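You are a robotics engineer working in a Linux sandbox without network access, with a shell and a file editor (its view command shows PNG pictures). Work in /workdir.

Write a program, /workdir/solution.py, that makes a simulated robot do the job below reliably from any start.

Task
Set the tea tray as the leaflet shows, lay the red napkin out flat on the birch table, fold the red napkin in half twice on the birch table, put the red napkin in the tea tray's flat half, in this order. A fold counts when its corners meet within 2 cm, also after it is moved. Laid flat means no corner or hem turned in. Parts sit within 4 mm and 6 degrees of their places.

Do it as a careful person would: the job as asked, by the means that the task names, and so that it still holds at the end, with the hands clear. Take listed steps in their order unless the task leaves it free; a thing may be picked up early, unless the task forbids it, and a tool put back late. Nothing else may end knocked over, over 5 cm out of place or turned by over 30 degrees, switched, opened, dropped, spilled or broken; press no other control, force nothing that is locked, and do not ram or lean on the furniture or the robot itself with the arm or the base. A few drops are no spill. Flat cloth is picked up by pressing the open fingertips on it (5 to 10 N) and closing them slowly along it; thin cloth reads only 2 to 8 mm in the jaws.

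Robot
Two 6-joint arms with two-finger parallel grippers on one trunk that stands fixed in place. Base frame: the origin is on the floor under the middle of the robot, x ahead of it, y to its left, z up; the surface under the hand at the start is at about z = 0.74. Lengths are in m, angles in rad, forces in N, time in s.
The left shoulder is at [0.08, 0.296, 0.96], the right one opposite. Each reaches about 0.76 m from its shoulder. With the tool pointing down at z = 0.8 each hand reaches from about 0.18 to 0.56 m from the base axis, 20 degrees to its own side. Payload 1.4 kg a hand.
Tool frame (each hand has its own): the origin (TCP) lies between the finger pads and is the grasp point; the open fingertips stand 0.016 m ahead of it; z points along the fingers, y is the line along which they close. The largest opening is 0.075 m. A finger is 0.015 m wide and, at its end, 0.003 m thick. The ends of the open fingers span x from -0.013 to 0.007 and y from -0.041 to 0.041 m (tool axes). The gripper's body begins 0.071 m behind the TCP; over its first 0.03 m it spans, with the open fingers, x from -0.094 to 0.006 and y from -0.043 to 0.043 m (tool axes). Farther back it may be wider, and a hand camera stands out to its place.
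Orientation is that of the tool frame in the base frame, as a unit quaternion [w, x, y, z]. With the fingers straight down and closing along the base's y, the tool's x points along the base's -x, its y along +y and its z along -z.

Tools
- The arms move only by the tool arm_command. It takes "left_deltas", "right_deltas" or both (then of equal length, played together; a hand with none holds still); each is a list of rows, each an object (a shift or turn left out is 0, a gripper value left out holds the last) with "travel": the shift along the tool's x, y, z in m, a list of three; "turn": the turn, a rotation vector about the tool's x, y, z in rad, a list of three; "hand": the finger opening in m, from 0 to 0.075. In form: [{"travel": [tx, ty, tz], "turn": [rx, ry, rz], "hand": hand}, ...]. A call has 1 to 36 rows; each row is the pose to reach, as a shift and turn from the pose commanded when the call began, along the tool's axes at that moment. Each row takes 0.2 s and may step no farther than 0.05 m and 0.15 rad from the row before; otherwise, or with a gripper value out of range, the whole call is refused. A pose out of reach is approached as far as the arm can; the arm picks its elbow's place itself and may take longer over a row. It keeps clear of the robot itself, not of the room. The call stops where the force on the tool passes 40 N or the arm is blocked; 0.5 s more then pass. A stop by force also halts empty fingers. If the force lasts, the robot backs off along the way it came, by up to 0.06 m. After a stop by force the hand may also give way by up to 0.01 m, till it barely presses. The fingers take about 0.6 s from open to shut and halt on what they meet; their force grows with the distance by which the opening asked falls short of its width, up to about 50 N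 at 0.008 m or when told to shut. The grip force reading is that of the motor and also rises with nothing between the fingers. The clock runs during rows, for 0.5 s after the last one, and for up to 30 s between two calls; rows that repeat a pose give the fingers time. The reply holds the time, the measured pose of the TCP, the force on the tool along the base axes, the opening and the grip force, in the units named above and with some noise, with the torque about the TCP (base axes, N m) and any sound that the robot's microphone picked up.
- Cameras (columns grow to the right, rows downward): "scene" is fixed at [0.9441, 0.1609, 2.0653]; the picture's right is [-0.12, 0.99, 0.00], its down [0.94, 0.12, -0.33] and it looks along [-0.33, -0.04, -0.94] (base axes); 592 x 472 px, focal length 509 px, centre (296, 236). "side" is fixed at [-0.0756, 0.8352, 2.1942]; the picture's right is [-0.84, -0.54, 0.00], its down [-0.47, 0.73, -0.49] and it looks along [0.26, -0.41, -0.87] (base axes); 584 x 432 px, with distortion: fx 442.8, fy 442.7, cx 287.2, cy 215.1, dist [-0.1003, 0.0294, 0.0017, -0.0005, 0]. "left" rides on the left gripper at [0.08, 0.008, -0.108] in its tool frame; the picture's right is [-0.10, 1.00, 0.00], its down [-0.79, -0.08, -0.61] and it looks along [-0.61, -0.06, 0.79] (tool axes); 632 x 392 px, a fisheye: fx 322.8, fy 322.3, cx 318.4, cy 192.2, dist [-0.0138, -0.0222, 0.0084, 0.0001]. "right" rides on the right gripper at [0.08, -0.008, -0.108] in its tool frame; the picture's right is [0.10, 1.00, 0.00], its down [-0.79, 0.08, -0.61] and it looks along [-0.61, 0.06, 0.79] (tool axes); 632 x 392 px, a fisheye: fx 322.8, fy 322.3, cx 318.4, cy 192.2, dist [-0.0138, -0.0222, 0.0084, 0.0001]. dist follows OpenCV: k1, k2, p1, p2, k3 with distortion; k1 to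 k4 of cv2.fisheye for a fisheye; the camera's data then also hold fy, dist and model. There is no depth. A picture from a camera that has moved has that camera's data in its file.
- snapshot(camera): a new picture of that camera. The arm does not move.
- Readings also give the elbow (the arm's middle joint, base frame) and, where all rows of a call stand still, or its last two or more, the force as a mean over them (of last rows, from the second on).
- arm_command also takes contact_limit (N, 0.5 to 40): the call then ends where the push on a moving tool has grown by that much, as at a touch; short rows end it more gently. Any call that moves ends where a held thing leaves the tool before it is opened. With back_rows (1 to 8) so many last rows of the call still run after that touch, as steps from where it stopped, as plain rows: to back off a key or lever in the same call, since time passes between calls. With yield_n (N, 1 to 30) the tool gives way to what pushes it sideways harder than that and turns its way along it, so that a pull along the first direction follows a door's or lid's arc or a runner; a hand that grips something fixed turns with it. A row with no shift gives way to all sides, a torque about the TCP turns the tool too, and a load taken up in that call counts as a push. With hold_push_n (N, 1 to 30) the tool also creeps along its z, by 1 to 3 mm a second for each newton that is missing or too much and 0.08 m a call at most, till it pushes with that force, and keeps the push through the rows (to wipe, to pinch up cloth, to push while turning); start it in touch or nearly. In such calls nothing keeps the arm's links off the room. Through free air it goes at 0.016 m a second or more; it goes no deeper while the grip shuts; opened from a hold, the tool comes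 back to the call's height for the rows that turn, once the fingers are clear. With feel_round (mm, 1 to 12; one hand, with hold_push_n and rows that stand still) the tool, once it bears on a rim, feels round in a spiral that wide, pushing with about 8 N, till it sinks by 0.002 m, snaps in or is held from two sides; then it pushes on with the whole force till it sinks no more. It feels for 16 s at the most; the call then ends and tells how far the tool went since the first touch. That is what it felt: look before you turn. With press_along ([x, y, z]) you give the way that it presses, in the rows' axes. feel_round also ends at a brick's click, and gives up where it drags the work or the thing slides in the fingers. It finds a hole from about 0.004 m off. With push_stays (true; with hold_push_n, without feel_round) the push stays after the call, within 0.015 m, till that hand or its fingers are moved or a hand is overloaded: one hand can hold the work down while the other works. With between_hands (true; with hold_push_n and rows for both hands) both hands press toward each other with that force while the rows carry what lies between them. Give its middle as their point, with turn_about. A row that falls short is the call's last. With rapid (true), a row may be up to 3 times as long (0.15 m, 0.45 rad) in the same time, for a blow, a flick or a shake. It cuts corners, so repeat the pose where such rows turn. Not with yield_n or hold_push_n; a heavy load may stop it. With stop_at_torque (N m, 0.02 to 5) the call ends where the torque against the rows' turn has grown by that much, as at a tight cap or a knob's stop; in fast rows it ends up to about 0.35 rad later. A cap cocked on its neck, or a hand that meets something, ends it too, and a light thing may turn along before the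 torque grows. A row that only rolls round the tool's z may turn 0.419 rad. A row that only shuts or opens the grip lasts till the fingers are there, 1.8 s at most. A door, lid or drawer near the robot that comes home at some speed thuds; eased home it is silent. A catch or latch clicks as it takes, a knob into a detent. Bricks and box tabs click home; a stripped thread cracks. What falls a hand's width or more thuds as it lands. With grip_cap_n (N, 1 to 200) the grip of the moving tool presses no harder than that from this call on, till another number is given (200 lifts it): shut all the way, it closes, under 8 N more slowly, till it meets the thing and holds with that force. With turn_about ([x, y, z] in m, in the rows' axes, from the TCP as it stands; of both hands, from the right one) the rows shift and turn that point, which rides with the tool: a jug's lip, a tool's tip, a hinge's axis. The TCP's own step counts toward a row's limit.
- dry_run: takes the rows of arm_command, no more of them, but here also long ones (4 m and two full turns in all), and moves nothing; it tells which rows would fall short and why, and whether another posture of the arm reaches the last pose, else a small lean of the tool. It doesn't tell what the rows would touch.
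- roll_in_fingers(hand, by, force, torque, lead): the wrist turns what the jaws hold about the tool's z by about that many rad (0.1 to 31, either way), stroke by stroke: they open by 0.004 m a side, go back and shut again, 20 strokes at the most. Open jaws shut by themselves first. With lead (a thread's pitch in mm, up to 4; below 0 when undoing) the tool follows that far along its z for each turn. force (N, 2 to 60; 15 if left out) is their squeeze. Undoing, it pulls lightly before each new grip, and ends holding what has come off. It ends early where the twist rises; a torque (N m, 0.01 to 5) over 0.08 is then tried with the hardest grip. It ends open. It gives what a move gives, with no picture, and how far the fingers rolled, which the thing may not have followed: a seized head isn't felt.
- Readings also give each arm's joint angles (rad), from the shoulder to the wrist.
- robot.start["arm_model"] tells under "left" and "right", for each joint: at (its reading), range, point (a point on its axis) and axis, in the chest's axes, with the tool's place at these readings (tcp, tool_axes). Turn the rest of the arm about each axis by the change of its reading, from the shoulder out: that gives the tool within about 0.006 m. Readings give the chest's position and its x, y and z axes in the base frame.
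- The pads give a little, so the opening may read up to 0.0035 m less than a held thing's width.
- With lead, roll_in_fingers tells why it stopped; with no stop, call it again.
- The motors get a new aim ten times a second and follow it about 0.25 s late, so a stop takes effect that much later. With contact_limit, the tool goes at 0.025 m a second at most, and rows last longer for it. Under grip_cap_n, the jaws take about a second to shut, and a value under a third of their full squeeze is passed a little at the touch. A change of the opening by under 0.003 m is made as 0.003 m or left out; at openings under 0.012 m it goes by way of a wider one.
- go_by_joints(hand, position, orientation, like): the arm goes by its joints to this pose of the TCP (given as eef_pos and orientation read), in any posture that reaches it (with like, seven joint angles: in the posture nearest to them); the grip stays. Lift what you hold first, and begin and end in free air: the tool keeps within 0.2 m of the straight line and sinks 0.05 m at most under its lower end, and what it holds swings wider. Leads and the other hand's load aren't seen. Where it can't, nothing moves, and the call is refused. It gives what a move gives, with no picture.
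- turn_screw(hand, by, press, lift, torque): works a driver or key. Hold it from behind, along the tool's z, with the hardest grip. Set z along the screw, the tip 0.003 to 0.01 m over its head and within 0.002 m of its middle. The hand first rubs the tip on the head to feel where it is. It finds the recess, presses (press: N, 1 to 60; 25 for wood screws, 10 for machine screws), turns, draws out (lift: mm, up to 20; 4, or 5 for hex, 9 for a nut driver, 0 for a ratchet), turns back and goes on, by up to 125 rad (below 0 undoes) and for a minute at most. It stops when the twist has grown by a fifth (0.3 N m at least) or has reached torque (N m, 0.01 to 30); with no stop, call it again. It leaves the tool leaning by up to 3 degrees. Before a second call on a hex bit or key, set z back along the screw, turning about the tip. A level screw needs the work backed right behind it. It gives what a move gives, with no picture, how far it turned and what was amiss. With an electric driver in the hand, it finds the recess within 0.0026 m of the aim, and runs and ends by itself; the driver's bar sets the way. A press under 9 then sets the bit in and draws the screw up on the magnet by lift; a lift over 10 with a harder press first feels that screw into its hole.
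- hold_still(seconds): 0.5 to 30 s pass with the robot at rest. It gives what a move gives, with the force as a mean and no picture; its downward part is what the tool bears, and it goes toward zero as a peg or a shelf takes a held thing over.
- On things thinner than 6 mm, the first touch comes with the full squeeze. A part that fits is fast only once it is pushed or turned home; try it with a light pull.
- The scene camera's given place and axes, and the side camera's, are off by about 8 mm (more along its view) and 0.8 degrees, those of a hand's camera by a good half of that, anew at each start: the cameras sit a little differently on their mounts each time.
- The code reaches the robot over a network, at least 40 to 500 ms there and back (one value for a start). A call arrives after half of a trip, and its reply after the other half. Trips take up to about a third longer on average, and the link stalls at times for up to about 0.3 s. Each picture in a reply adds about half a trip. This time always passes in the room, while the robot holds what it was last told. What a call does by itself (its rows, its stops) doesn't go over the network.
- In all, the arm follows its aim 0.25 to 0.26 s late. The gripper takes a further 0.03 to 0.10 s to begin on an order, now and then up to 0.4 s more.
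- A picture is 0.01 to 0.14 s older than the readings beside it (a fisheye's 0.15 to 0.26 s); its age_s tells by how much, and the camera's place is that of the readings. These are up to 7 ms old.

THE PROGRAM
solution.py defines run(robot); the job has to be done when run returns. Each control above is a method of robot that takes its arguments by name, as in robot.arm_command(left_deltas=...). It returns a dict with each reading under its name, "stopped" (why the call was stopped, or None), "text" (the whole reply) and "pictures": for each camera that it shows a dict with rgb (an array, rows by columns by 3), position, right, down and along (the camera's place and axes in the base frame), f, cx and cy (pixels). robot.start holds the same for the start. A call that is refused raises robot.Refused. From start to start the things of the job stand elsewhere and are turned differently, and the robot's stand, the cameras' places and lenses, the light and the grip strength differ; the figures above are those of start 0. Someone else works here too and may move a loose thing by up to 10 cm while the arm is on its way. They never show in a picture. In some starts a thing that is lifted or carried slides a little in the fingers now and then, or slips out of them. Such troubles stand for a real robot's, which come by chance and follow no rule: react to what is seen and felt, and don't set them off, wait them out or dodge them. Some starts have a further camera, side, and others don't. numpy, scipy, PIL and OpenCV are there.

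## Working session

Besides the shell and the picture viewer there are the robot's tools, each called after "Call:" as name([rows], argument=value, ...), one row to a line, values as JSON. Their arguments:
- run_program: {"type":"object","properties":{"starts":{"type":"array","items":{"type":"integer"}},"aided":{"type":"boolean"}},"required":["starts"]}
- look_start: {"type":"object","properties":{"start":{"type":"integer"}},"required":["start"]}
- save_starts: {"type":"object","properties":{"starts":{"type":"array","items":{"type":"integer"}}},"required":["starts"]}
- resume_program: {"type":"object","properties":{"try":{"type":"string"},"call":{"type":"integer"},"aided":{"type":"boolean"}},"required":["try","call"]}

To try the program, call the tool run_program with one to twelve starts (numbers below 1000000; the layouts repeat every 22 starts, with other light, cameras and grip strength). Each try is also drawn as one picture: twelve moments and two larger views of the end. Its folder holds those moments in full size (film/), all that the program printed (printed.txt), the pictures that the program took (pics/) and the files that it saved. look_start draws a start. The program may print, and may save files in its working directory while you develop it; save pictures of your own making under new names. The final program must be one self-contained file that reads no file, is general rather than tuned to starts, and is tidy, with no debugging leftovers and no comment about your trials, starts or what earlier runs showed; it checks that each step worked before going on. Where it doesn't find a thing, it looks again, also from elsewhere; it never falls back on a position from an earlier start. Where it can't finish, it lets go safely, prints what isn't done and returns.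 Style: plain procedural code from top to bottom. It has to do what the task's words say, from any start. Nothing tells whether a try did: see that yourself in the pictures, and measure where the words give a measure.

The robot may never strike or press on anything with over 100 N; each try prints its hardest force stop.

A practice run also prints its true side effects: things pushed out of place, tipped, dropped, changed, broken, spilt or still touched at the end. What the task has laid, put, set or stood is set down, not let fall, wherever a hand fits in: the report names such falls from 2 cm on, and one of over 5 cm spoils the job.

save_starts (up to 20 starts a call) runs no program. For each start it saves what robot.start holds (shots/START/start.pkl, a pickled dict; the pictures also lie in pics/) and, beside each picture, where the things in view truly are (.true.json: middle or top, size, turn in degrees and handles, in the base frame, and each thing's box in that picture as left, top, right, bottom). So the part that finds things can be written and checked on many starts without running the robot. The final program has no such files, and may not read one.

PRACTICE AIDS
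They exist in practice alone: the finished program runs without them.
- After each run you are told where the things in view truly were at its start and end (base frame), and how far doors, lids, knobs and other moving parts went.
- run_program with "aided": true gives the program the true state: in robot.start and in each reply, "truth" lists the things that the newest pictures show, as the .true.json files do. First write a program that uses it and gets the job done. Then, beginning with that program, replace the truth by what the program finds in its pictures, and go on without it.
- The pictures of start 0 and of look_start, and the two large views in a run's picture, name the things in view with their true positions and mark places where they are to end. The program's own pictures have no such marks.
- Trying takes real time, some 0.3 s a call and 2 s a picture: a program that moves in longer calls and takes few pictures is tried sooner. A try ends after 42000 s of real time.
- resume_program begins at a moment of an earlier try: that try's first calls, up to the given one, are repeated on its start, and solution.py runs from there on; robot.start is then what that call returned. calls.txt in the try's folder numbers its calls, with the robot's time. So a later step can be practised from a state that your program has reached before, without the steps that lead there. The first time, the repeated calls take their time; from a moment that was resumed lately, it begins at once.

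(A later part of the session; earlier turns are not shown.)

```bash
cd /workdir; for s in 154 158 162; do echo == $s; grep -v "cloth shift\|sunk\|CHECKPOINT" runs/041_start$s/dbg.txt | cut -c1-200 | tail -n +3 | head -70; done; cat cs.py
```

```text
== 154
tray [0.5131 0.3479 0.0692] 0.9925373134328358
calibration [0.98 0.61 0.78 0.87 0.85 0.45 0.86 0.9  0.6  0.87 0.85 0.88 0.45 0.75 0.84 0.92] {'table': array([ 0.6311,  0.1672, -0.0083]), 'board': array([ 0.3167,  0.3405, -0.0086]), 'tray': array([
       -0.0063, -0.0106, -0.0067]), 'right': array([-0.0097,  0.01  ,  0.0135,  0.0156, -0.0072, -0.0344,  0.0174,  0.0687,  0.0119,  0.0018, -0.0009, -0.0019,  0.0079, -0.0139, -0.0006,  0.0002,  0.0
        0.0099,  0.002 , -0.003 ]), 'scene': array([-0.0013, -0.0098, -0.0011, -0.0044,  0.0012,  0.0077]), 'side': array([0., 0., 0., 0., 0., 0.])}
SHOT 34 flat t 77 open 0.35 top 54 sides [114, 137, 249, 135] diag [249, 145] z [25, 1, 10, 1] w [750, 750]
FLAT 0.331 [154. 241. 190. 163.] [22. 17. 14.  4.] 36 [0.029 0.158]
  hem 0.53 [[0.32, -0.17], [0.47, -0.37]] 1.22 {'l': [(-116, 30), (-120, 30)], 'r': [(51, 0), (-45, 0)]}
  hem 0.03 [[0.47, -0.37], [0.45, -0.14]] -inf None
  hem 0.02 [[0.5, -0.17], [0.32, -0.17]] 0.62 {'r': [(-249, 30), (-45, 20)], 'l': [(-116, 30), (-120, 30)]}
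  hem 0.02 [[0.47, -0.37], [0.5, -0.23]] -inf None
  stroke right True 0.5 [ 0.34  -0.189] [-40. 219.] 0
  look 38 [ 0.    0.    0.75 15.  ] [ 3.2  1.3 -1.1  1.7  5.7  5.1  0.   0.   0.   0.   0. ]
SHOT 50 flat t 114 open 0.6 top 45 sides [139, 248, 317, 209] diag [322, 297] z [8, 1, 1, 1] w [750, 745]
FLAT 0.61 [263. 148. 265. 345.] [16. 12. 12. 23.] 17 [0.057 0.029]
  hem 0.61 [[0.3, 0.05], [0.22, -0.25]] 1.49 {'l': [(22, 0), (45, 0)], 'r': [(-52, 30), (-45, 30)]}
  hem 0.18 [[0.22, -0.25], [0.47, -0.22]] -inf None
  hem 0.14 [[0.48, -0.06], [0.3, 0.05]] 1.56 {'r': [(-217, 10), (-45, 10)], 'l': [(-158, 0), (-135, 0)]}
  hem 0.07 [[0.22, -0.25], [0.49, -0.18]] -inf None
  stroke left True 0.5 [0.312 0.026] [-12.   3.] 0
  look 54 [ 0.    0.    0.93 50.  ] [-2.3  0.8 -1.   0.9 -2.9 -7.4  0.   0.   0.   0.   0. ]
SHOT 66 flat t 151 open 0.61 top 45 sides [139, 247, 316, 213] diag [322, 300] z [8, 1, 1, 1] w [747, 745]
FLAT 0.613 [259. 150. 270. 339.] [13. 11. 11. 22.] 17 [0.059 0.029]
  hem 0.56 [[0.3, 0.05], [0.22, -0.25]] 1.49 {'l': [(19, 0), (45, 0)], 'r': [(-48, 30), (-45, 30)]}
  hem 0.15 [[0.48, -0.06], [0.3, 0.05]] 1.54 {'r': [(-216, 10), (-45, 10)], 'l': [(-161, 10), (-135, 10)]}
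  hem 0.14 [[0.22, -0.25], [0.47, -0.22]] -inf None
  hem 0.07 [[0.22, -0.25], [0.49, -0.18]] -inf None
  look 70 [  0.94 195.     0.83  71.  ] [-2.2 -1.6  0.5  2.8  9.6  1.6  0.7 -0.2 -0.8  0.   0. ]
  look 71 [0.   0.   0.64 7.  ] [-4.7 -5.2 -0.5  7.7 -6.4 -5.7  0.   0.   0.   0.   0. ]
  pinch right 0.0 [-6.7 11.  -2.2]
SHOT 84 flat t 192 open 0.61 top 46 sides [131, 242, 310, 224] diag [325, 291] z [12, 1, 1, 1] w [747, 750]
FLAT 0.613 [269. 156. 263. 340.] [43.  9.  9. 17.] 31 [0.071 0.037]
  hem 0.59 [[0.29, 0.04], [0.22, -0.25]] 1.7 {'l': [(22, 10), (45, 10)], 'r': [(-66, 20), (-60, 20)]}
  hem 0.18 [[0.48, -0.07], [0.29, 0.04]] 1.56 {'r': [(-225, 10), (-45, 10)], 'l': [(-158, 10), (-135, 10)]}
  hem 0.06 [[0.22, -0.25], [0.48, -0.19]] -inf None
  look 88 [  0.9  162.     0.72  50.  ] [-2.4 -3.1 -0.1  2.9  8.1  5.6  0.2 -0.1 -0.2  0.   0. ]
  look 89 [0.   0.   0.17 1.  ] [-2.2 -1.3 -0.4  1.9 -2.7 -1.9  0.   0.   0.   0.   0. ]
  pinch right 0.0021 [ 1.5 10.   0.8]
  pinch left 0.002 [ -1.8 -10.6  -0.2]
  taut 4 [257. 242. 205.]
SHOT 106 hang t 246 open 0.2 top 316 sides [286, 262, 249, 253] diag [388, 351] z [40, 47, 301, 289] w [19, 21]
SHOT 118 flat t 270 open 0.92 top 21 sides [307, 279, 270, 278] diag [424, 376] z [1, 8, 9, 1] w [748, 750]
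FLAT 0.943 [301. 294. 309. 312.] [35. 16.  3.  6.] 25 [0.021 0.009]
  lacks [15. 18.  2. 40.] [[0.26, -0.27], [0.57, -0.26], [0.55, 0.05], [0.24, 0.04]] away
  stroke right True 0.5 [ 0.492 -0.127] [ 99. -12.] 10
  look 122 [ 0.97 76.    1.    8.  ] [-0.6  1.5  0.1 -4.4  3.9  6.5 -0.  -0.1  1.4  0.   0. ]
SHOT 134 flat t 308 open 0.96 top 16 sides [309, 295, 273, 292] diag [430, 395] z [1, 8, 1, 1] w [748, 750]
FLAT 0.968 [302. 303. 313. 308.] [23.  9.  5.  4.] 17 [-0.088  0.024]
  lacks [ 6.  4. 26. 14.] [[0.68, -0.27], [0.65, 0.04], [0.35, 0.02], [0.37, -0.29]] out
  stroke left True 0.5 [ 0.379 -0.005] [-39.  29.] 0
  look 138 [ 0.    0.    0.82 41.  ] [-0.1  0.5  2.3 -0.9 -4.9 -2.5  0.   0.   0.   0.   0. ]
SHOT 150 flat t 344 open 0.99 top 16 sides [306, 297, 291, 297] diag [433, 407] z [1, 8, 1, 1] w [745, 750]
FLAT 0.995 [315. 304. 308. 314.] [20.  9.  3.  3.] 14 [-0.062  0.001]
  lacks [16. 12.  5.  3.] [[0.32, 0.03], [0.35, -0.27], [0.66, -0.24], [0.62, 0.07]] out
  stroke left True 0.5 [0.341 0.018] [-29.  19.] 0
  look 154 [ 0.    0.    0.92 46.  ] [ -0.1  -0.2  -1.2   0.8 -10.   -5.1   0.    0.    0.    0.    0. ]
SHOT 166 flat t 380 open 0.99 top 16 sides [306, 297, 292, 298] diag [434, 408] z [1, 8, 1, 1] w [745, 750]
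FLAT 0.997 [315. 304. 308. 315.] [20.  9.  4.  2.] 14 [-0.04  -0.016]
  lacks [12.  6.  3. 16.] [[0.33, -0.26], [0.64, -0.22], [0.6, 0.09], [0.29, 0.05]] away
  stroke right True 0.41 [ 0.512 -0.08 ] [64.  2.] 20
  look 170 [  0.92 246.     1.    32.  ] [-1.4  0.5  0.3 -7.8 -2.5 -4.7 -0.   0.2 -0.4  0.   0. ]
SHOT 181 flat t 410 open 0.98 top 11 sides [308, 302, 284, 294] diag [434, 406] z [1, 8, 1, 1] w [745, 750]
FLAT 0.986 [308. 304. 312. 311.] [19.  6.  5.  3.] 13 [-0.112 -0.027]
  lacks [ 3. 19.  9.  5.] [[0.66, 0.1], [0.36, 0.05], [0.41, -0.25], [0.71, -0.2]] out
  stroke left True 0.5 [0.388 0.041] [-35.  18.] 0
  look 185 [ 0.    0.    0.76 37.  ] [-1.4  0.2  0.3  0.5 -6.9 -3.1 -0.2 -0.  -0.8  0.   0. ]
SHOT 197 flat t 446 open 0.99 top 11 sides [306, 301, 292, 297] diag [436, 409] z [1, 8, 1, 1] w [747, 750]
FLAT 0.999 [315. 305. 308. 315.] [19.  7.  4.  3.] 14 [-0.086 -0.043]
  lacks [ 9.  5.  3. 15.] [[0.39, -0.24], [0.69, -0.18], [0.63, 0.12], [0.33, 0.07]] out
  stroke left True 0.5 [0.357 0.054] [-31.  16.] 0
  look 201 [ 0.    0.    0.79 42.  ] [-2.3 -0.7 -1.7  1.3 -8.6 -5.5  0.   0.   0.   0.   0. ]
== 158
tray [ 0.6198  0.2916 -0.0154] 0.9776119402985075
calibration [0.95 0.5  0.78 0.88 0.67 0.64 0.84 0.83 0.63 0.82 0.78 1.   0.49 0.81 0.86 0.83] {'table': array([ 0.7373,  0.11  , -0.0155]), 'board': array([ 0.4246,  0.2852, -0.017 ]), 'tray': array([
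        0.002 , -0.0086, -0.001 ]), 'right': array([-0.0214,  0.0029, -0.0055, -0.002 , -0.0075,  0.0072,  0.0259,  0.0294, -0.0532, -0.0002, -0.0023, -0.0011,  0.0074, -0.0034, -0.0012, -0.0019,  0.0
        0.0157, -0.0028,  0.0025]), 'scene': array([-0.0026, -0.0043,  0.0079,  0.0032,  0.0001,  0.0007]), 'side': array([0., 0., 0., 0., 0., 0.])}
SHOT 34 flat t 67 open 0.37 top 57 sides [125, 138, 264, 146] diag [258, 188] z [16, 1, 1, 1] w [749, 749]
FLAT 0.355 [117. 239. 260. 165.] [ 3.  3. 19. 33.] 26 [0.01  0.141]
  hem 0.65 [[0.44, -0.18], [0.54, -0.42]] -inf None
  hem 0.06 [[0.44, -0.18], [0.45, -0.36]] -inf None
  hem 0.05 [[0.59, -0.19], [0.44, -0.18]] -inf None
  hem 0.05 [[0.54, -0.42], [0.59, -0.19]] -inf None
  stroke right True 0.5 [ 0.451 -0.209] [-46. 184.] 0
  look 38 [ 0.8   4.    0.87 20.  ] [ 0.9  0.9 -0.9  1.6  3.6  2.7 -0.1 -0.  -0.3  0.   0. ]
SHOT 50 flat t 100 open 0.72 top 47 sides [174, 265, 316, 242] diag [341, 349] z [1, 1, 1, 1] w [749, 749]
FLAT 0.713 [281. 168. 316. 335.] [ 4. 31. 19. 23.] 31 [0.024 0.039]
  lacks [  3.  57. 128.   9.] [[0.33, -0.31], [0.64, -0.33], [0.7, -0.03], [0.39, -0.0]] away
  stroke right True 0.5 [ 0.407 -0.23 ] [-83. -55.] 0
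  look 54 [ 1.   10.    0.35  7.  ] [ 1.7 -0.2  1.3  4.2  7.6  0.3  0.1 -0.1  0.4  0.   0. ]
SHOT 66 flat t 131 open 0.77 top 28 sides [233, 257, 315, 288] diag [403, 360] z [4, 14, -64, -36] w [749, 749]
FLAT 0.78 [312. 244. 273. 280.] [ 1.  2. 32.  2.] 24 [0.068 0.069]
  lacks [  1. 105.  29.   1.] [[0.32, -0.37], [0.62, -0.41], [0.63, -0.1], [0.32, -0.06]] out
  stroke right True 0.5 [ 0.544 -0.331] [ 48. -51.] 10
  look 70 [0.   0.   0.62 8.  ] [-0.2 -0.2  0.2  1.  -0.7  0.2  0.   0.   0.   0.   0. ]
SHOT 82 flat t 162 open 0.96 top 20 sides [252, 306, 317, 315] diag [442, 396] z [1, 3, -6, 1] w [749, 745]
FLAT 0.971 [313. 282. 318. 319.] [ 7. 27.  2.  3.] 20 [0.046 0.113]
  lacks [ 2.  3. 45.  0.] [[0.33, -0.11], [0.31, -0.42], [0.62, -0.44], [0.64, -0.13]] out
  stroke right True 0.41 [ 0.573 -0.385] [ 42. -56.] 20
  look 86 [ 0.    0.    0.76 13.  ] [-1.1 -0.1  1.3  0.1 -2.9 -1.4  0.   0.   0.   0.   0. ]
SHOT 98 flat t 193 open 0.99 top 14 sides [307, 311, 315, 313] diag [444, 437] z [1, 3, 1, 1] w [749, 749]
FLAT 1.002 [311. 306. 309. 313.] [2. 4. 2. 2.] 7 [-0.001  0.168]
  stroke right True 0.5 [ 0.518 -0.245] [ -1. 168.] 0
  look 102 [  0.98 174.     1.    19.  ] [ 1.1 -0.  -1.8 -2.8  3.2 11.6 -0.3  0.2 -0.4  0.   0. ]
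SHOT 114 flat t 227 open 0.99 top 10 sides [308, 305, 317, 315] diag [442, 438] z [1, 3, 1, 1] w [749, 749]
FLAT 0.997 [305. 305. 310. 317.] [2. 3. 1. 4.] 4 [0.004 0.005]
  stroke right True 0.5 [ 0.562 -0.091] [4. 5.] 10
  look 118 [ 0.    0.    0.96 25.  ] [ -0.1   1.6  -2.8 -13.7   3.8   6.7   0.    0.    0.    0.    0. ]
SHOT 130 flat t 254 open 0.99 top 10 sides [309, 306, 314, 315] diag [443, 437] z [1, 3, 1, 1] w [749, 749]
FLAT 0.995 [305. 308. 311. 313.] [ 3.  3.  2. 11.] 7 [-0.004 -0.005]
  lacks [6. 2. 9. 4.] [[0.64, -0.34], [0.71, -0.03], [0.4, 0.03], [0.34, -0.27]] away
  stroke right True 0.45 [ 0.559 -0.164] [ 44. -22.] 10
  look 134 [ 0.  0.  1. 19.] [-0.2  1.8 -1.5 -9.8  0.6  5.6  0.   0.   0.   0.   0. ]
SHOT 146 flat t 280 open 1.0 top 10 sides [310, 311, 312, 313] diag [444, 438] z [1, 3, 1, 1] w [749, 749]
FLAT 0.998 [312. 308. 309. 310.] [3. 4. 2. 2.] 4 [-0.056  0.008]
  stroke right True 0.5 [ 0.495 -0.153] [-56.   8.] 0
  look 151 [ 0.67  2.    0.8  24.  ] [ 1.2  2.1 -3.2 -8.1 -7.2  1.5 -0.1  0.  -0.1  0.   0. ]
SHOT 163 flat t 311 open 1.0 top 11 sides [304, 311, 319, 314] diag [444, 439] z [1, 3, 1, 1] w [749, 749]
FLAT 1.002 [314. 300. 312. 315.] [3. 3. 1. 2.] 4 [-0.008  0.005]
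  fold -inf None
FAILED fold1
SHOT 168 fold1 t 315 open 1.0 top 11 sides [304, 311, 319, 314] diag [444, 439] z [1, 3, 1, 1] w [749, 749]
FOLD1 {'10': 304, '20': 443, '21': 311, '30': 313, '31': 438, '32': 318} [314. 300. 312. 316.] 4
== 162
tray [0.5691 0.2365 0.0088] 1.0
calibration [0.98 0.7  0.8  0.87 0.79 0.45 0.86 0.89 0.85 0.86 0.87 0.8  0.69 0.78 0.84 0.89] {'table': array([ 0.6814,  0.0642, -0.0107]), 'board': array([ 0.3684,  0.2403, -0.0131]), 'tray': array([
        0.0062, -0.0082, -0.0063]), 'right': array([-0.0065, -0.0037,  0.0192,  0.0352, -0.0025, -0.0277,  0.0182,  0.0555, -0.0001,  0.0078, -0.0024, -0.0013,  0.0034, -0.0034, -0.0004, -0.0011,  0.0
        0.006 ,  0.0028, -0.    ]), 'scene': array([ 0.0018, -0.0004, -0.0096, -0.0117,  0.0023,  0.0205]), 'side': array([0., 0., 0., 0., 0., 0.])}
SHOT 34 flat t 74 open 0.34 top 61 sides [107, 128, 251, 160] diag [233, 159] z [19, 0, 1, 1] w [750, 750]
FLAT 0.321 [152. 230. 207. 140.] [13. 22. 14.  4.] 23 [0.025 0.17 ]
  hem 0.47 [[0.38, -0.25], [0.48, -0.47]] -inf None
  hem 0.07 [[0.56, -0.3], [0.38, -0.25]] -inf None
  hem 0.03 [[0.48, -0.47], [0.56, -0.3]] -inf None
  hem 0.02 [[0.55, -0.37], [0.38, -0.25]] -inf None
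  stroke right True 0.5 [ 0.395 -0.272] [-45. 200.] 0
  look 38 [ 0.17  1.    0.69 18.  ] [ 2.7  0.3 -0.8  1.2  4.8  4.2  0.   0.   0.2  0.   0. ]
SHOT 50 flat t 110 open 0.7 top 41 sides [142, 248, 317, 236] diag [328, 315] z [1, 1, -9, 1] w [750, 750]
FLAT 0.701 [293. 168. 303. 355.] [14. 58. 17. 33.] 48 [0.037 0.063]
  lacks [  3.   9.  76. 135.] [[0.34, -0.06], [0.25, -0.35], [0.55, -0.4], [0.64, -0.1]] away
  stroke right True 0.45 [ 0.363 -0.236] [-100.   -3.] 0
  look 54 [ 1.  14.   0.5 11. ] [ 2.1  0.3  0.8  7.  11.2  2.5  0.1 -0.1  0.   0.   0. ]
SHOT 67 flat t 145 open 0.63 top 31 sides [158, 232, 314, 295] diag [336, 341] z [9, 6, -99, -10] w [750, 750]
FLAT 0.62 [223. 158. 300. 351.] [30.  7.  4. 12.] 20 [0.076 0.062]
  hem 0.46 [[0.53, -0.19], [0.27, -0.06]] 1.41 {'r': [(-242, 0), (-45, 0)], 'l': [(31, 10), (45, 10)]}
  hem 0.44 [[0.27, -0.06], [0.27, -0.37]] 1.71 {'l': [(31, 10), (45, 10)], 'r': [(-46, 0), (-45, 0)]}
  hem 0.15 [[0.27, -0.37], [0.49, -0.33]] -inf None
  look 71 [ 0.5   1.    0.71 35.  ] [-1.4  0.9  1.9  1.4 -4.5 -5.4 -0.   0.   0.1  0.   0. ]
  look 72 [ 0.    0.    0.74 17.  ] [-1.2 -2.2  0.7  7.8 -8.2 -3.8  0.   0.   0.   0.   0. ]
  pinch left 0.0018 [-0.2 -9.  -0.7]
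  pinch right 0.0018 [1.8 3.8 0.4]
  taut 6 [300. 298. 210.]
SHOT 91 hang t 192 open 0.22 top 324 sides [289, 106, 287, 226] diag [252, 359] z [71, 178, 213, 284] w [18, 15]
SHOT 104 flat t 217 open 0.89 top 8 sides [309, 263, 296, 306] diag [376, 445] z [1, 3, -58, 1] w [750, 750]
FLAT 0.874 [247. 313. 317. 302.] [ 2. 14.  4.  5.] 10 [0.062 0.001]
  lacks [ 4.  1. 67.  9.] [[0.57, -0.07], [0.27, 0.01], [0.2, -0.29], [0.5, -0.37]] away
  stroke right True 0.5 [ 0.48  -0.145] [92. 40.] 10
  look 109 [  0.99 143.     0.32   6.  ] [ 2.6 -0.8  1.4 -6.8  6.6  7.3  0.1  0.2  1.5  0.   0. ]
SHOT 121 flat t 255 open 0.93 top 19 sides [315, 305, 250, 312] diag [431, 402] z [1, 3, 1, 1] w [750, 744]
FLAT 0.935 [308. 319. 304. 279.] [ 3.  9.  6. 25.] 20 [-0.025 -0.035]
  lacks [ 4.  9.  6. 54.] [[0.31, -0.26], [0.61, -0.33], [0.67, -0.03], [0.37, 0.05]] out
  stroke left True 0.5 [ 0.385 -0.019] [-21.  67.] 0
  look 125 [ 0.    0.    0.53 31.  ] [ 5.5  2.   3.   1.4 -0.3 -5.   0.   0.   0.   0.   0. ]
  !! 132 280.5 ['heard: thud']
SHOT 137 flat t 291 open 0.95 top 20 sides [311, 308, 268, 314] diag [432, 416] z [1, 3, 1, 1] w [750, 744]
FLAT 0.954 [308. 315. 310. 284.] [ 2.  8.  5. 17.] 14 [-0.009 -0.065]
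  lacks [ 3.  9.  3. 41.] [[0.28, -0.21], [0.58, -0.31], [0.66, -0.01], [0.37, 0.09]] out
  stroke left True 0.5 [0.372 0.03 ] [-10.  68.] 0
  look 141 [ 0.    0.    0.54 31.  ] [-0.2 -0.3  0.3  2.7 -2.6 -6.   0.   0.   0.   0.   0. ]
SHOT 153 flat t 327 open 0.89 top 30 sides [312, 308, 269, 300] diag [426, 414] z [1, 3, -2, 1] w [750, 744]
FLAT 0.901 [312. 316. 316. 236.] [ 2.  8. 13.  3.] 32 [ 0.015 -0.101]
  lacks [12. 40.  1.  8.] [[0.66, 0.01], [0.38, 0.14], [0.25, -0.14], [0.53, -0.28]] away
  stroke right True 0.5 [ 0.487 -0.152] [ 42. -91.] 0
  look 157 [ 1.    1.    0.28 11.  ] [ 1.4  0.7 -0.7 -2.2  3.9  0.3  0.  -0.   0.2  0.   0. ]
SHOT 169 flat t 360 open 0.97 top 11 sides [313, 310, 301, 305] diag [430, 438] z [2, 3, 1, 1] w [750, 750]
FLAT 0.98 [311. 317. 305. 297.] [ 2. 10.  3.  1.] 7 [-0.032 -0.023]
  lacks [ 4.  4. 12.  5.] [[0.69, -0.07], [0.4, 0.04], [0.3, -0.26], [0.59, -0.36]] out
  stroke right True 0.5 [ 0.318 -0.239] [-25. -17.] 0
  look 173 [ 0.64 18.    0.59 10.  ] [ 3.2 -1.8  3.2 11.1 14.7  3.4  0.3 -0.   0.3  0.   0. ]
SHOT 185 flat t 391 open 1.0 top 11 sides [310, 314, 313, 307] diag [439, 441] z [2, 3, 1, 1] w [750, 747]
FLAT 1.001 [314. 311. 306. 311.] [3. 8. 1. 0.] 5 [-0.017 -0.013]
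  lacks [2. 6. 3. 2.] [[0.29, -0.27], [0.58, -0.37], [0.68, -0.07], [0.38, 0.03]] out
  stroke right True 0.5 [ 0.571 -0.35 ] [  9. -21.] 0
  look 189 [ 0.  0.  1. 36.] [ 1.1  2.1 -2.5 -4.3  1.8  1.9  0.   0.   0.   0.   0. ]
SHOT 201 flat t 423 open 1.0 top 11 sides [316, 317, 309, 309] diag [439, 446] z [3, 3, 1, 1] w [750, 750]
FLAT 1.004 [315. 316. 307. 305.] [2. 6. 2. 1.] 4 [-0.028  0.009]
  stroke right True 0.5 [ 0.416 -0.169] [-28.   9.] 0
  look 205 [ 0.86 12.    0.56 15.  ] [ 2.3  1.7  2.   2.8  7.3 -1.8  0.3 -0.3  0.3  0.   0. ]
SHOT 216 flat t 453 open 0.99 top 10 sides [309, 315, 313, 308] diag [437, 443] z [2, 3, 1, 1] w [750, 750]
FLAT 1.0 [316. 307. 308. 309.] [1. 5. 1. 1.] 3 [-0.008  0.001]
  stroke right True 0.5 [ 0.392 -0.173] [-8.  1.] 0
  look 220 [ 1.   16.    0.48 13.  ] [ 2.6 -0.1  1.7  2.5  4.7  0.5  0.3 -0.1  0.6  0.   0. ]
SHOT 232 flat t 484 open 0.99 top 10 sides [309, 317, 315, 308] diag [438, 445] z [2, 3, 1, 1] w [750, 750]
FLAT 1.001 [317. 307. 307. 310.] [0. 6. 1. 1.] 4 [-0.006  0.001]
  stroke right True 0.5 [ 0.389 -0.175] [-6.  1.] 0
# cs.py RUN [tags] [cams] : sheet of SHOT pictures; scene pictures are redrawn from above
from dv import *
import sys,re
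def topim(w,v,res=.002,level=.002):
    tb=w['places']['table']; xs=tb[0]+np.arange(.08,-.44,-res); ys=tb[1]+np.arange(.2 if '-w' in sys.argv else -.0,-.62,-res)
    return np.clip(top_view(v,v['rgb'],xs,ys,level),0,255).astype(np.uint8).copy()
if __name__=='__main__':
    a=[x for x in sys.argv[1:] if x[0]!='-']; tags=a[1].split(',') if len(a)>1 and a[1]!='all' else None; cams=a[2].split(',') if len(a)>2 else ['scene']
    ims=[];L=[];cols=0
    for d in sorted(sum([glob.glob(f'runs/{x}*') for x in a[0].split(',')],[])):
        run=d[5:]; n=0; log=load(run)
        for l in open(d+'/dbg.txt'):
            if l.startswith('SHOT') and (tags is None or l.split()[2] in tags):
                c=int(l.split()[1]); w=state(run,c)
                while c<len(log) and log[c][0]=='snapshot':
                    if log[c][1]['camera'] in cams:
                        v=view_at(w,log,c)
                        im=topim(w,v) if v['name']=='scene' else cv2.resize(np.uint8(255*(v['rgb'][:,120:520]/255)**.8),(310,260),interpolation=cv2.INTER_AREA) if v['name'] in HANDS else cv2.resize(np.uint8(v['rgb']),(310,260))
                        ims.append(im); L.append(f'{run[9:]} {l.split()[2]} {v["name"][0]}'); n+=1
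                    c+=1
        cols=max(cols,n)
    cols=int(a[3]) if len(a)>3 else min(cols,6)
    sheet(ims,'a',cols,float(a[4]) if len(a)>4 else 1,L)
```

```bash
cd /workdir && python3 cs.py 041_start154,041_start158,041_start162 flat,fold1,fold2,tray scene 9 0.62
```

```text
(no output)
```

View /workdir/v/a.png

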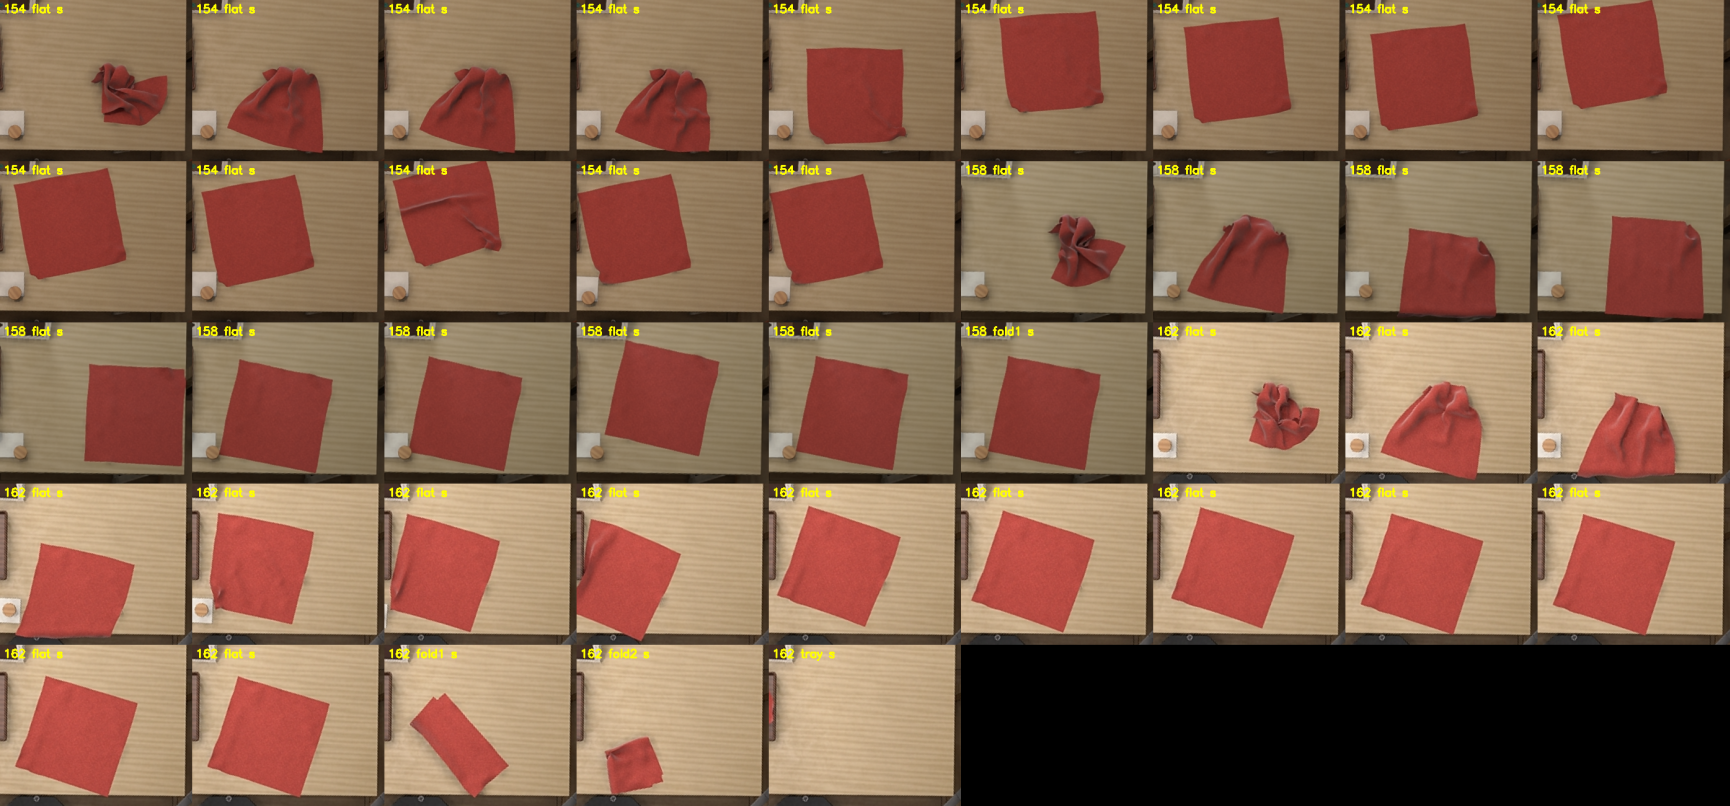

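```bash
cd /workdir && python3 cs.py 041_start155,041_start157,041_start160,041_start169 flat,fold1,fold2,tray scene 10 0.58; for s in 155 160 166 167; do echo == $s; grep -v "cloth shift\|sunk\|CHECKPOINT\|  look\|  hem" runs/041_start$s/dbg.txt | cut -c1-150 | tail -n +5 | head -32; done
```

```text
== 155
        0.0049, -0.0065, -0.0012]), 'right': array([ 0.0098,  0.0052, -0.0104, -0.0108,  0.022 , -0.0474,  0.0248,  0.0394, -0.0107, -0.0044, -0.0014,
        0.0024,  0.0003, -0.0013]), 'scene': array([-0.0005,  0.0058, -0.0068,  0.0004, -0.0135, -0.0003]), 'side': array([0., 0., 0., 0., 0., 0.])}
SHOT 34 flat t 66 open 0.36 top 49 sides [97, 155, 219, 113] diag [246, 93] z [21, 1, 21, 1] w [750, 750]
FLAT 0.34 [175. 233. 194. 156.] [15.  6. 12.  7.] 35 [0.066 0.158]
  stroke right True 0.5 [ 0.388 -0.243] [ 12. 225.] 0
SHOT 50 flat t 98 open 0.44 top 42 sides [156, 191, 273, 103] diag [256, 241] z [1, 6, 19, 1] w [750, 746]
FLAT 0.434 [314. 242. 244. 108.] [52. 10. 19.  7.] 44 [ 0.095 -0.024]
  pinch left 0.0029 [ 2.1 -8.1 -3. ]
  pinch right 0.0018 [-0.4  5.  -0.2]
  taut 4 [279. 261. 214.]
SHOT 71 hang t 141 open 0.16 top 319 sides [291, 241, 258, 192] diag [377, 297] z [112, 92, 308, 291] w [28, 17]
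SHOT 83 flat t 162 open 0.82 top 31 sides [306, 301, 276, 178] diag [402, 334] z [1, 3, 21, 3] w [750, 748]
FLAT 0.822 [330. 321. 302. 201.] [12. 15. 11.  2.] 13 [ 0.031 -0.039]
  lacks [  6.  14.   5. 102.] [[0.39, -0.31], [0.68, -0.21], [0.56, 0.08], [0.27, -0.02]] away
  stroke right True 0.4 [ 0.5   -0.126] [ 96. -29.] 10
SHOT 98 flat t 194 open 0.81 top 24 sides [304, 303, 291, 164] diag [379, 363] z [1, 3, 21, 1] w [750, 750]
FLAT 0.808 [301. 344. 308. 200.] [12. 26. 22.  3.] 16 [-0.044 -0.013]
  lacks [ 25.  18.   5. 102.] [[0.42, -0.04], [0.48, -0.34], [0.76, -0.21], [0.7, 0.09]] out
  stroke left True 0.02 [0.607 0.029] [55. 44.] 40
SHOT 114 flat t 221 open 0.9 top 22 sides [307, 306, 293, 212] diag [405, 381] z [1, 3, 21, 1] w [746, 750]
FLAT 0.904 [306. 322. 307. 262.] [30. 12.  9.  3.] 24 [-0.065 -0.058]
  lacks [11.  3. 72.  4.] [[0.8, -0.17], [0.66, 0.11], [0.37, -0.02], [0.51, -0.29]] out
  stroke left True 0.5 [ 0.455 -0.04 ] [-67.  20.] 0
SHOT 129 flat t 253 open 0.96 top 21 sides [306, 304, 308, 271] diag [408, 432] z [1, 3, 21, 1] w [750, 750]
FLAT 0.965 [311. 316. 304. 292.] [ 2.  4. 11.  2.] 8 [-0.028 -0.067]
  lacks [ 5.  6. 20.  2.] [[0.47, -0.29], [0.76, -0.16], [0.64, 0.13], [0.36, 0.0]] away
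  stroke right True 0.5 [ 0.541 -0.161] [-11. -73.] 0
SHOT 144 flat t 282 open 0.96 top 21 sides [302, 306, 308, 270] diag [408, 429] z [1, 3, 21, 1] w [750, 750]
FLAT 0.961 [314. 319. 301. 287.] [ 3.  5. 10.  2.] 9 [-0.021  0.004]
  lacks [ 5. 25.  2.  5.] [[0.75, -0.22], [0.63, 0.06], [0.35, -0.07], [0.47, -0.36]] out
  stroke left True 0.05 [0.603 0.014] [24. 40.] 30
SHOT 159 flat t 308 open 0.96 top 21 sides [308, 305, 305, 272] diag [411, 430] z [1, 3, 21, 1] w [750, 750]
== 160
        0.0031,  0.0005, -0.002 ]), 'right': array([-0.0116,  0.0392, -0.0249,  0.0573, -0.0172, -0.0476,  0.0082,  0.0465, -0.0187,  0.005 , -0.0026,
        0.0154,  0.0013, -0.0032]), 'scene': array([ 0.0028, -0.0029, -0.0061, -0.0022, -0.0022,  0.02  ]), 'side': array([0., 0., 0., 0., 0., 0.])}
SHOT 34 flat t 81 open 0.32 top 55 sides [120, 139, 246, 161] diag [256, 149] z [14, 1, 26, 1] w [750, 750]
FLAT 0.291 [155. 231. 186. 134.] [19.  7.  9.  2.] 29 [0.072 0.181]
  stroke right True 0.5 [ 0.403 -0.208] [ -5. 240.] 0
SHOT 50 flat t 120 open 0.63 top 50 sides [139, 239, 312, 234] diag [317, 314] z [1, 1, -32, 1] w [750, 750]
FLAT 0.61 [270. 174. 246. 358.] [45. 27.  2. 32.] 32 [0.077 0.035]
  pinch left 0.0018 [ 2.2 -8.   0.2]
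  pinch right 0.0 [2.9 4.7 0.9]
SHOT 72 flat t 191 open 0.62 top 47 sides [138, 230, 293, 220] diag [304, 297] z [1, 1, -44, 1] w [750, 744]
FLAT 0.598 [214. 181. 332. 402.] [  7.  33.   2. 123.] 48 [0.081 0.016]
  pinch left 0.0021 [-2.8 -1.8  0.2]
  pinch right 0.0015 [3.3 4.7 1.5]
  taut 5 [298. 277. 214.]
SHOT 95 hang t 246 open 0.18 top 307 sides [280, 127, 277, 226] diag [294, 354] z [58, 106, 225, 280] w [21, 15]
  !! 102 263.8 ['heard: thud']
SHOT 107 flat t 271 open 0.89 top 19 sides [305, 232, 300, 283] diag [380, 412] z [1, 5, 1, 1] w [750, 750]
FLAT 0.902 [262. 310. 303. 311.] [ 6.  8.  3. 22.] 15 [0.04  0.041]
  lacks [ 8.  3. 29. 43.] [[0.61, -0.31], [0.64, 0.0], [0.33, 0.03], [0.3, -0.28]] away
  stroke right True 0.4 [ 0.488 -0.14 ] [98. 19.] 10
SHOT 125 flat t 313 open 0.89 top 24 sides [311, 230, 280, 307] diag [375, 417] z [1, 5, 1, 9] w [750, 750]
FLAT 0.886 [265. 319. 312. 283.] [ 5. 10.  5.  9.] 15 [-0.051  0.014]
  lacks [ 6. 56.  3.  6.] [[0.42, 0.04], [0.39, -0.27], [0.7, -0.27], [0.73, 0.04]] out
  stroke right True 0.5 [ 0.45  -0.228] [-56. -42.] 0
SHOT 141 flat t 348 open 0.91 top 18 sides [307, 234, 304, 307] diag [386, 425] z [1, 5, 1, 9] w [750, 750]
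FLAT 0.913 [266. 309. 309. 310.] [3. 6. 4. 8.] 10 [-0.012  0.053]
  lacks [ 6.  8. 40.  6.] [[0.7, -0.02], [0.39, 0.02], [0.35, -0.29], [0.65, -0.32]] out
  stroke right True 0.5 [ 0.4   -0.275] [-64. -21.] 0
SHOT 157 flat t 384 open 0.9 top 19 sides [307, 234, 303, 307] diag [387, 424] z [1, 5, 1, 8] w [750, 747]
FLAT 0.907 [267. 309. 307. 309.] [2. 6. 4. 8.] 12 [0.038 0.086]
  lacks [10. 35.  6.  6.] [[0.35, -0.0], [0.29, -0.31], [0.59, -0.36], [0.66, -0.06]] away
  stroke right True 0.4 [ 0.489 -0.185] [93. 38.] 10
== 166
       -0.0025, -0.0064, -0.0064]), 'right': array([-0.0055,  0.0097, -0.0197,  0.0207, -0.0081, -0.0353,  0.0169,  0.0711,  0.0031, -0.0063, -0.0018,
        0.004 ,  0.0003, -0.0041]), 'scene': array([ 0.0019,  0.0001,  0.0118, -0.0016,  0.0064, -0.0159]), 'side': array([0., 0., 0., 0., 0., 0.])}
SHOT 34 flat t 67 open 0.38 top 56 sides [108, 181, 279, 176] diag [284, 153] z [26, 1, 1, 1] w [750, 750]
FLAT 0.359 [164. 159. 243. 214.] [ 6. 20.  4. 11.] 36 [0.04  0.209]
  stroke right True 0.5 [ 0.349 -0.283] [ -2. 263.] 0
SHOT 50 flat t 99 open 0.68 top 46 sides [148, 222, 311, 268] diag [329, 319] z [1, 1, -8, 1] w [750, 750]
FLAT 0.684 [288. 149. 318. 363.] [10. 51.  5. 43.] 42 [0.037 0.053]
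  pinch left 0.002 [ 1.  -3.1 -0.7]
  pinch right 0.002 [ 9.5  5.7 -4.1]
  taut 5 [296. 276. 214.]
SHOT 72 hang t 148 open 0.2 top 310 sides [300, 257, 263, 244] diag [387, 359] z [59, 31, 288, 287] w [20, 20]
SHOT 84 flat t 169 open 0.95 top 14 sides [312, 296, 278, 275] diag [435, 383] z [1, 1, 1, 1] w [750, 750]
FLAT 0.984 [315. 307. 308. 309.] [33.  9.  5.  1.] 23 [ 0.02  -0.002]
  lacks [ 2. 31. 10.  7.] [[0.59, 0.01], [0.28, 0.01], [0.29, -0.3], [0.6, -0.3]] away
  stroke right True 0.45 [ 0.486 -0.167] [ 95. -30.] 10
SHOT 102 flat t 203 open 0.98 top 15 sides [314, 297, 283, 291] diag [434, 403] z [1, 1, 1, 1] w [750, 750]
FLAT 0.983 [307. 307. 313. 307.] [21. 10.  5.  1.] 16 [-0.086  0.023]
  lacks [12.  6.  1. 24.] [[0.4, -0.33], [0.71, -0.33], [0.7, -0.02], [0.39, -0.02]] out
  stroke left True 0.5 [ 0.422 -0.039] [-37.  26.] 0
SHOT 118 flat t 235 open 0.99 top 14 sides [312, 297, 295, 298] diag [436, 414] z [1, 1, 1, 1] w [750, 750]
FLAT 1.003 [315. 307. 309. 314.] [19. 10.  5.  1.] 13 [-0.064 -0.001]
  lacks [10.  6.  1. 15.] [[0.38, -0.31], [0.69, -0.3], [0.67, 0.01], [0.36, -0.0]] out
  stroke left True 0.5 [ 0.386 -0.019] [-27.  22.] 0
SHOT 134 flat t 267 open 1.0 top 14 sides [311, 297, 295, 298] diag [435, 414] z [1, 1, 1, 1] w [750, 750]
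FLAT 1.004 [314. 307. 308. 316.] [20.  9.  4.  1.] 13 [-0.041 -0.02 ]
  lacks [15. 10.  5.  1.] [[0.34, 0.02], [0.36, -0.29], [0.67, -0.28], [0.65, 0.03]] away
  stroke right True 0.4 [ 0.509 -0.133] [63. -1.] 10
SHOT 150 flat t 299 open 0.92 top 17 sides [312, 276, 284, 273] diag [418, 392] z [1, 1, 1, 1] w [750, 750]
FLAT 0.912 [289. 287. 313. 302.] [17.  1.  6. 16.] 17 [-0.107 -0.028]
  lacks [24. 18.  9. 28.] [[0.72, 0.04], [0.41, 0.02], [0.43, -0.29], [0.74, -0.27]] out
  stroke right True -0.55 [ 0.692 -0.254] [ 47. -19.] 48
SHOT 166 flat t 326 open 0.94 top 21 sides [312, 257, 295, 297] diag [434, 385] z [1, 1, 1, 1] w [750, 750]
== 167
        0.0064, -0.0022, -0.004 ]), 'right': array([-0.0105,  0.008 , -0.007 ,  0.0401, -0.0258, -0.0239,  0.0147,  0.0558, -0.0054,  0.0027, -0.0017,
        0.0153,  0.0024,  0.0037]), 'scene': array([-0.002 , -0.0017,  0.0139, -0.0123, -0.0022,  0.0022]), 'side': array([0., 0., 0., 0., 0., 0.])}
SHOT 34 flat t 74 open 0.37 top 55 sides [113, 145, 253, 178] diag [256, 174] z [12, 1, 21, 1] w [751, 751]
FLAT 0.351 [202. 256. 191. 123.] [12. 26. 11.  3.] 25 [0.034 0.154]
  stroke right True 0.5 [ 0.396 -0.23 ] [-49. 212.] 0
SHOT 50 flat t 110 open 0.71 top 40 sides [183, 266, 290, 215] diag [317, 340] z [3, 18, -59, 1] w [751, 748]
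FLAT 0.703 [378. 267. 216. 339.] [116.   1.  47.   3.] 51 [0.074 0.009]
  lacks [ 77.  26. 117.  26.] [[0.19, -0.26], [0.49, -0.33], [0.62, -0.04], [0.32, 0.02]] away
  stroke right True 0.5 [ 0.35  -0.233] [-50. -86.] 0
SHOT 66 flat t 143 open 0.79 top 9 sides [298, 245, 303, 283] diag [381, 406] z [1, 8, -107, -36] w [751, 748]
FLAT 0.755 [204. 300. 272. 318.] [1. 5. 2. 7.] 4 [0.086 0.093]
  lacks [  6.  42. 103.   9.] [[0.54, -0.11], [0.23, -0.05], [0.16, -0.35], [0.47, -0.42]] out
  stroke right True 0.25 [ 0.291 -0.351] [-70.  -6.] 30
SHOT 82 flat t 171 open 0.39 top 8 sides [305, 239, 301, 226] diag [389, 375] z [1, 8, -201, -195] w [751, 748]
FLAT 0.362 [112. 304. 115. 311.] [2. 6. 1. 4.] 4 [0.142 0.109]
  pinch left 0.0017 [-2.2 -5.7 -0.8]
  pinch right 0.0 [ 0.5  1.3 -4.4]
SHOT 103 flat t 217 open 0.3 top -680 sides [174, 211, 46, 101] diag [66, 257] z [-698, -737, -739, -739] w [751, 748]
FLAT 0.02 [42. 49. 49. 40.] [2. 1. 7. 7.] 7 [0.157 0.372]
  drag out {'r': [(-101, 48), (-60, 30)]}
  !! 108 228.7 ['stopped in row 9 (right hand): the force on the tool passed its limit at 63 N (the readings are from after the stop); the commanded p
SHOT 113 flat t 236 open 0.3 top -680 sides [174, 211, 46, 101] diag [66, 257] z [-698, -737, -739, -739] w [751, 748]
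FLAT 0.021 [48. 51. 54. 33.] [2. 8. 8. 6.] 5 [0.159 0.371]
  drag out {'r': [(23, 30), (-45, 30)]}
  !! 121 253.7 ['the right forearm leant on something, up to 4 N']
  pinch right 0.0 [-9.3 -5.5 -0.1]
  !! 127 265.3 ['stopped in row 4 (right hand): the force on the tool passed its limit at 49 N (the readings are from after the stop); the commanded p
  !! 129 268.5 ['right hand out of reach, approached as far as the arm can: row 4 (row 4: joint 4 at its end (1 is at the shoulder); short by 0.01 m a
  !! 130 270.2 ['stopped in row 4 (right hand): the force on the tool passed its limit at 48 N (the readings are from after the stop); the commanded p
  !! 132 273.1 ['right hand out of reach, approached as far as the arm can: row 2 (row 2: joint 4 at its end (1 is at the shoulder); short by 0.009 m 
  !! 133 274.5 ['stopped in row 3 (right hand): the force on the tool passed its limit at 50 N (the readings are from after the stop); the commanded p
  !! 134 275.8 ['left hand out of reach, approached as far as the arm can: row 2 (row 2: joint 4 at its end (1 is at the shoulder); short by 0.009 m a
```

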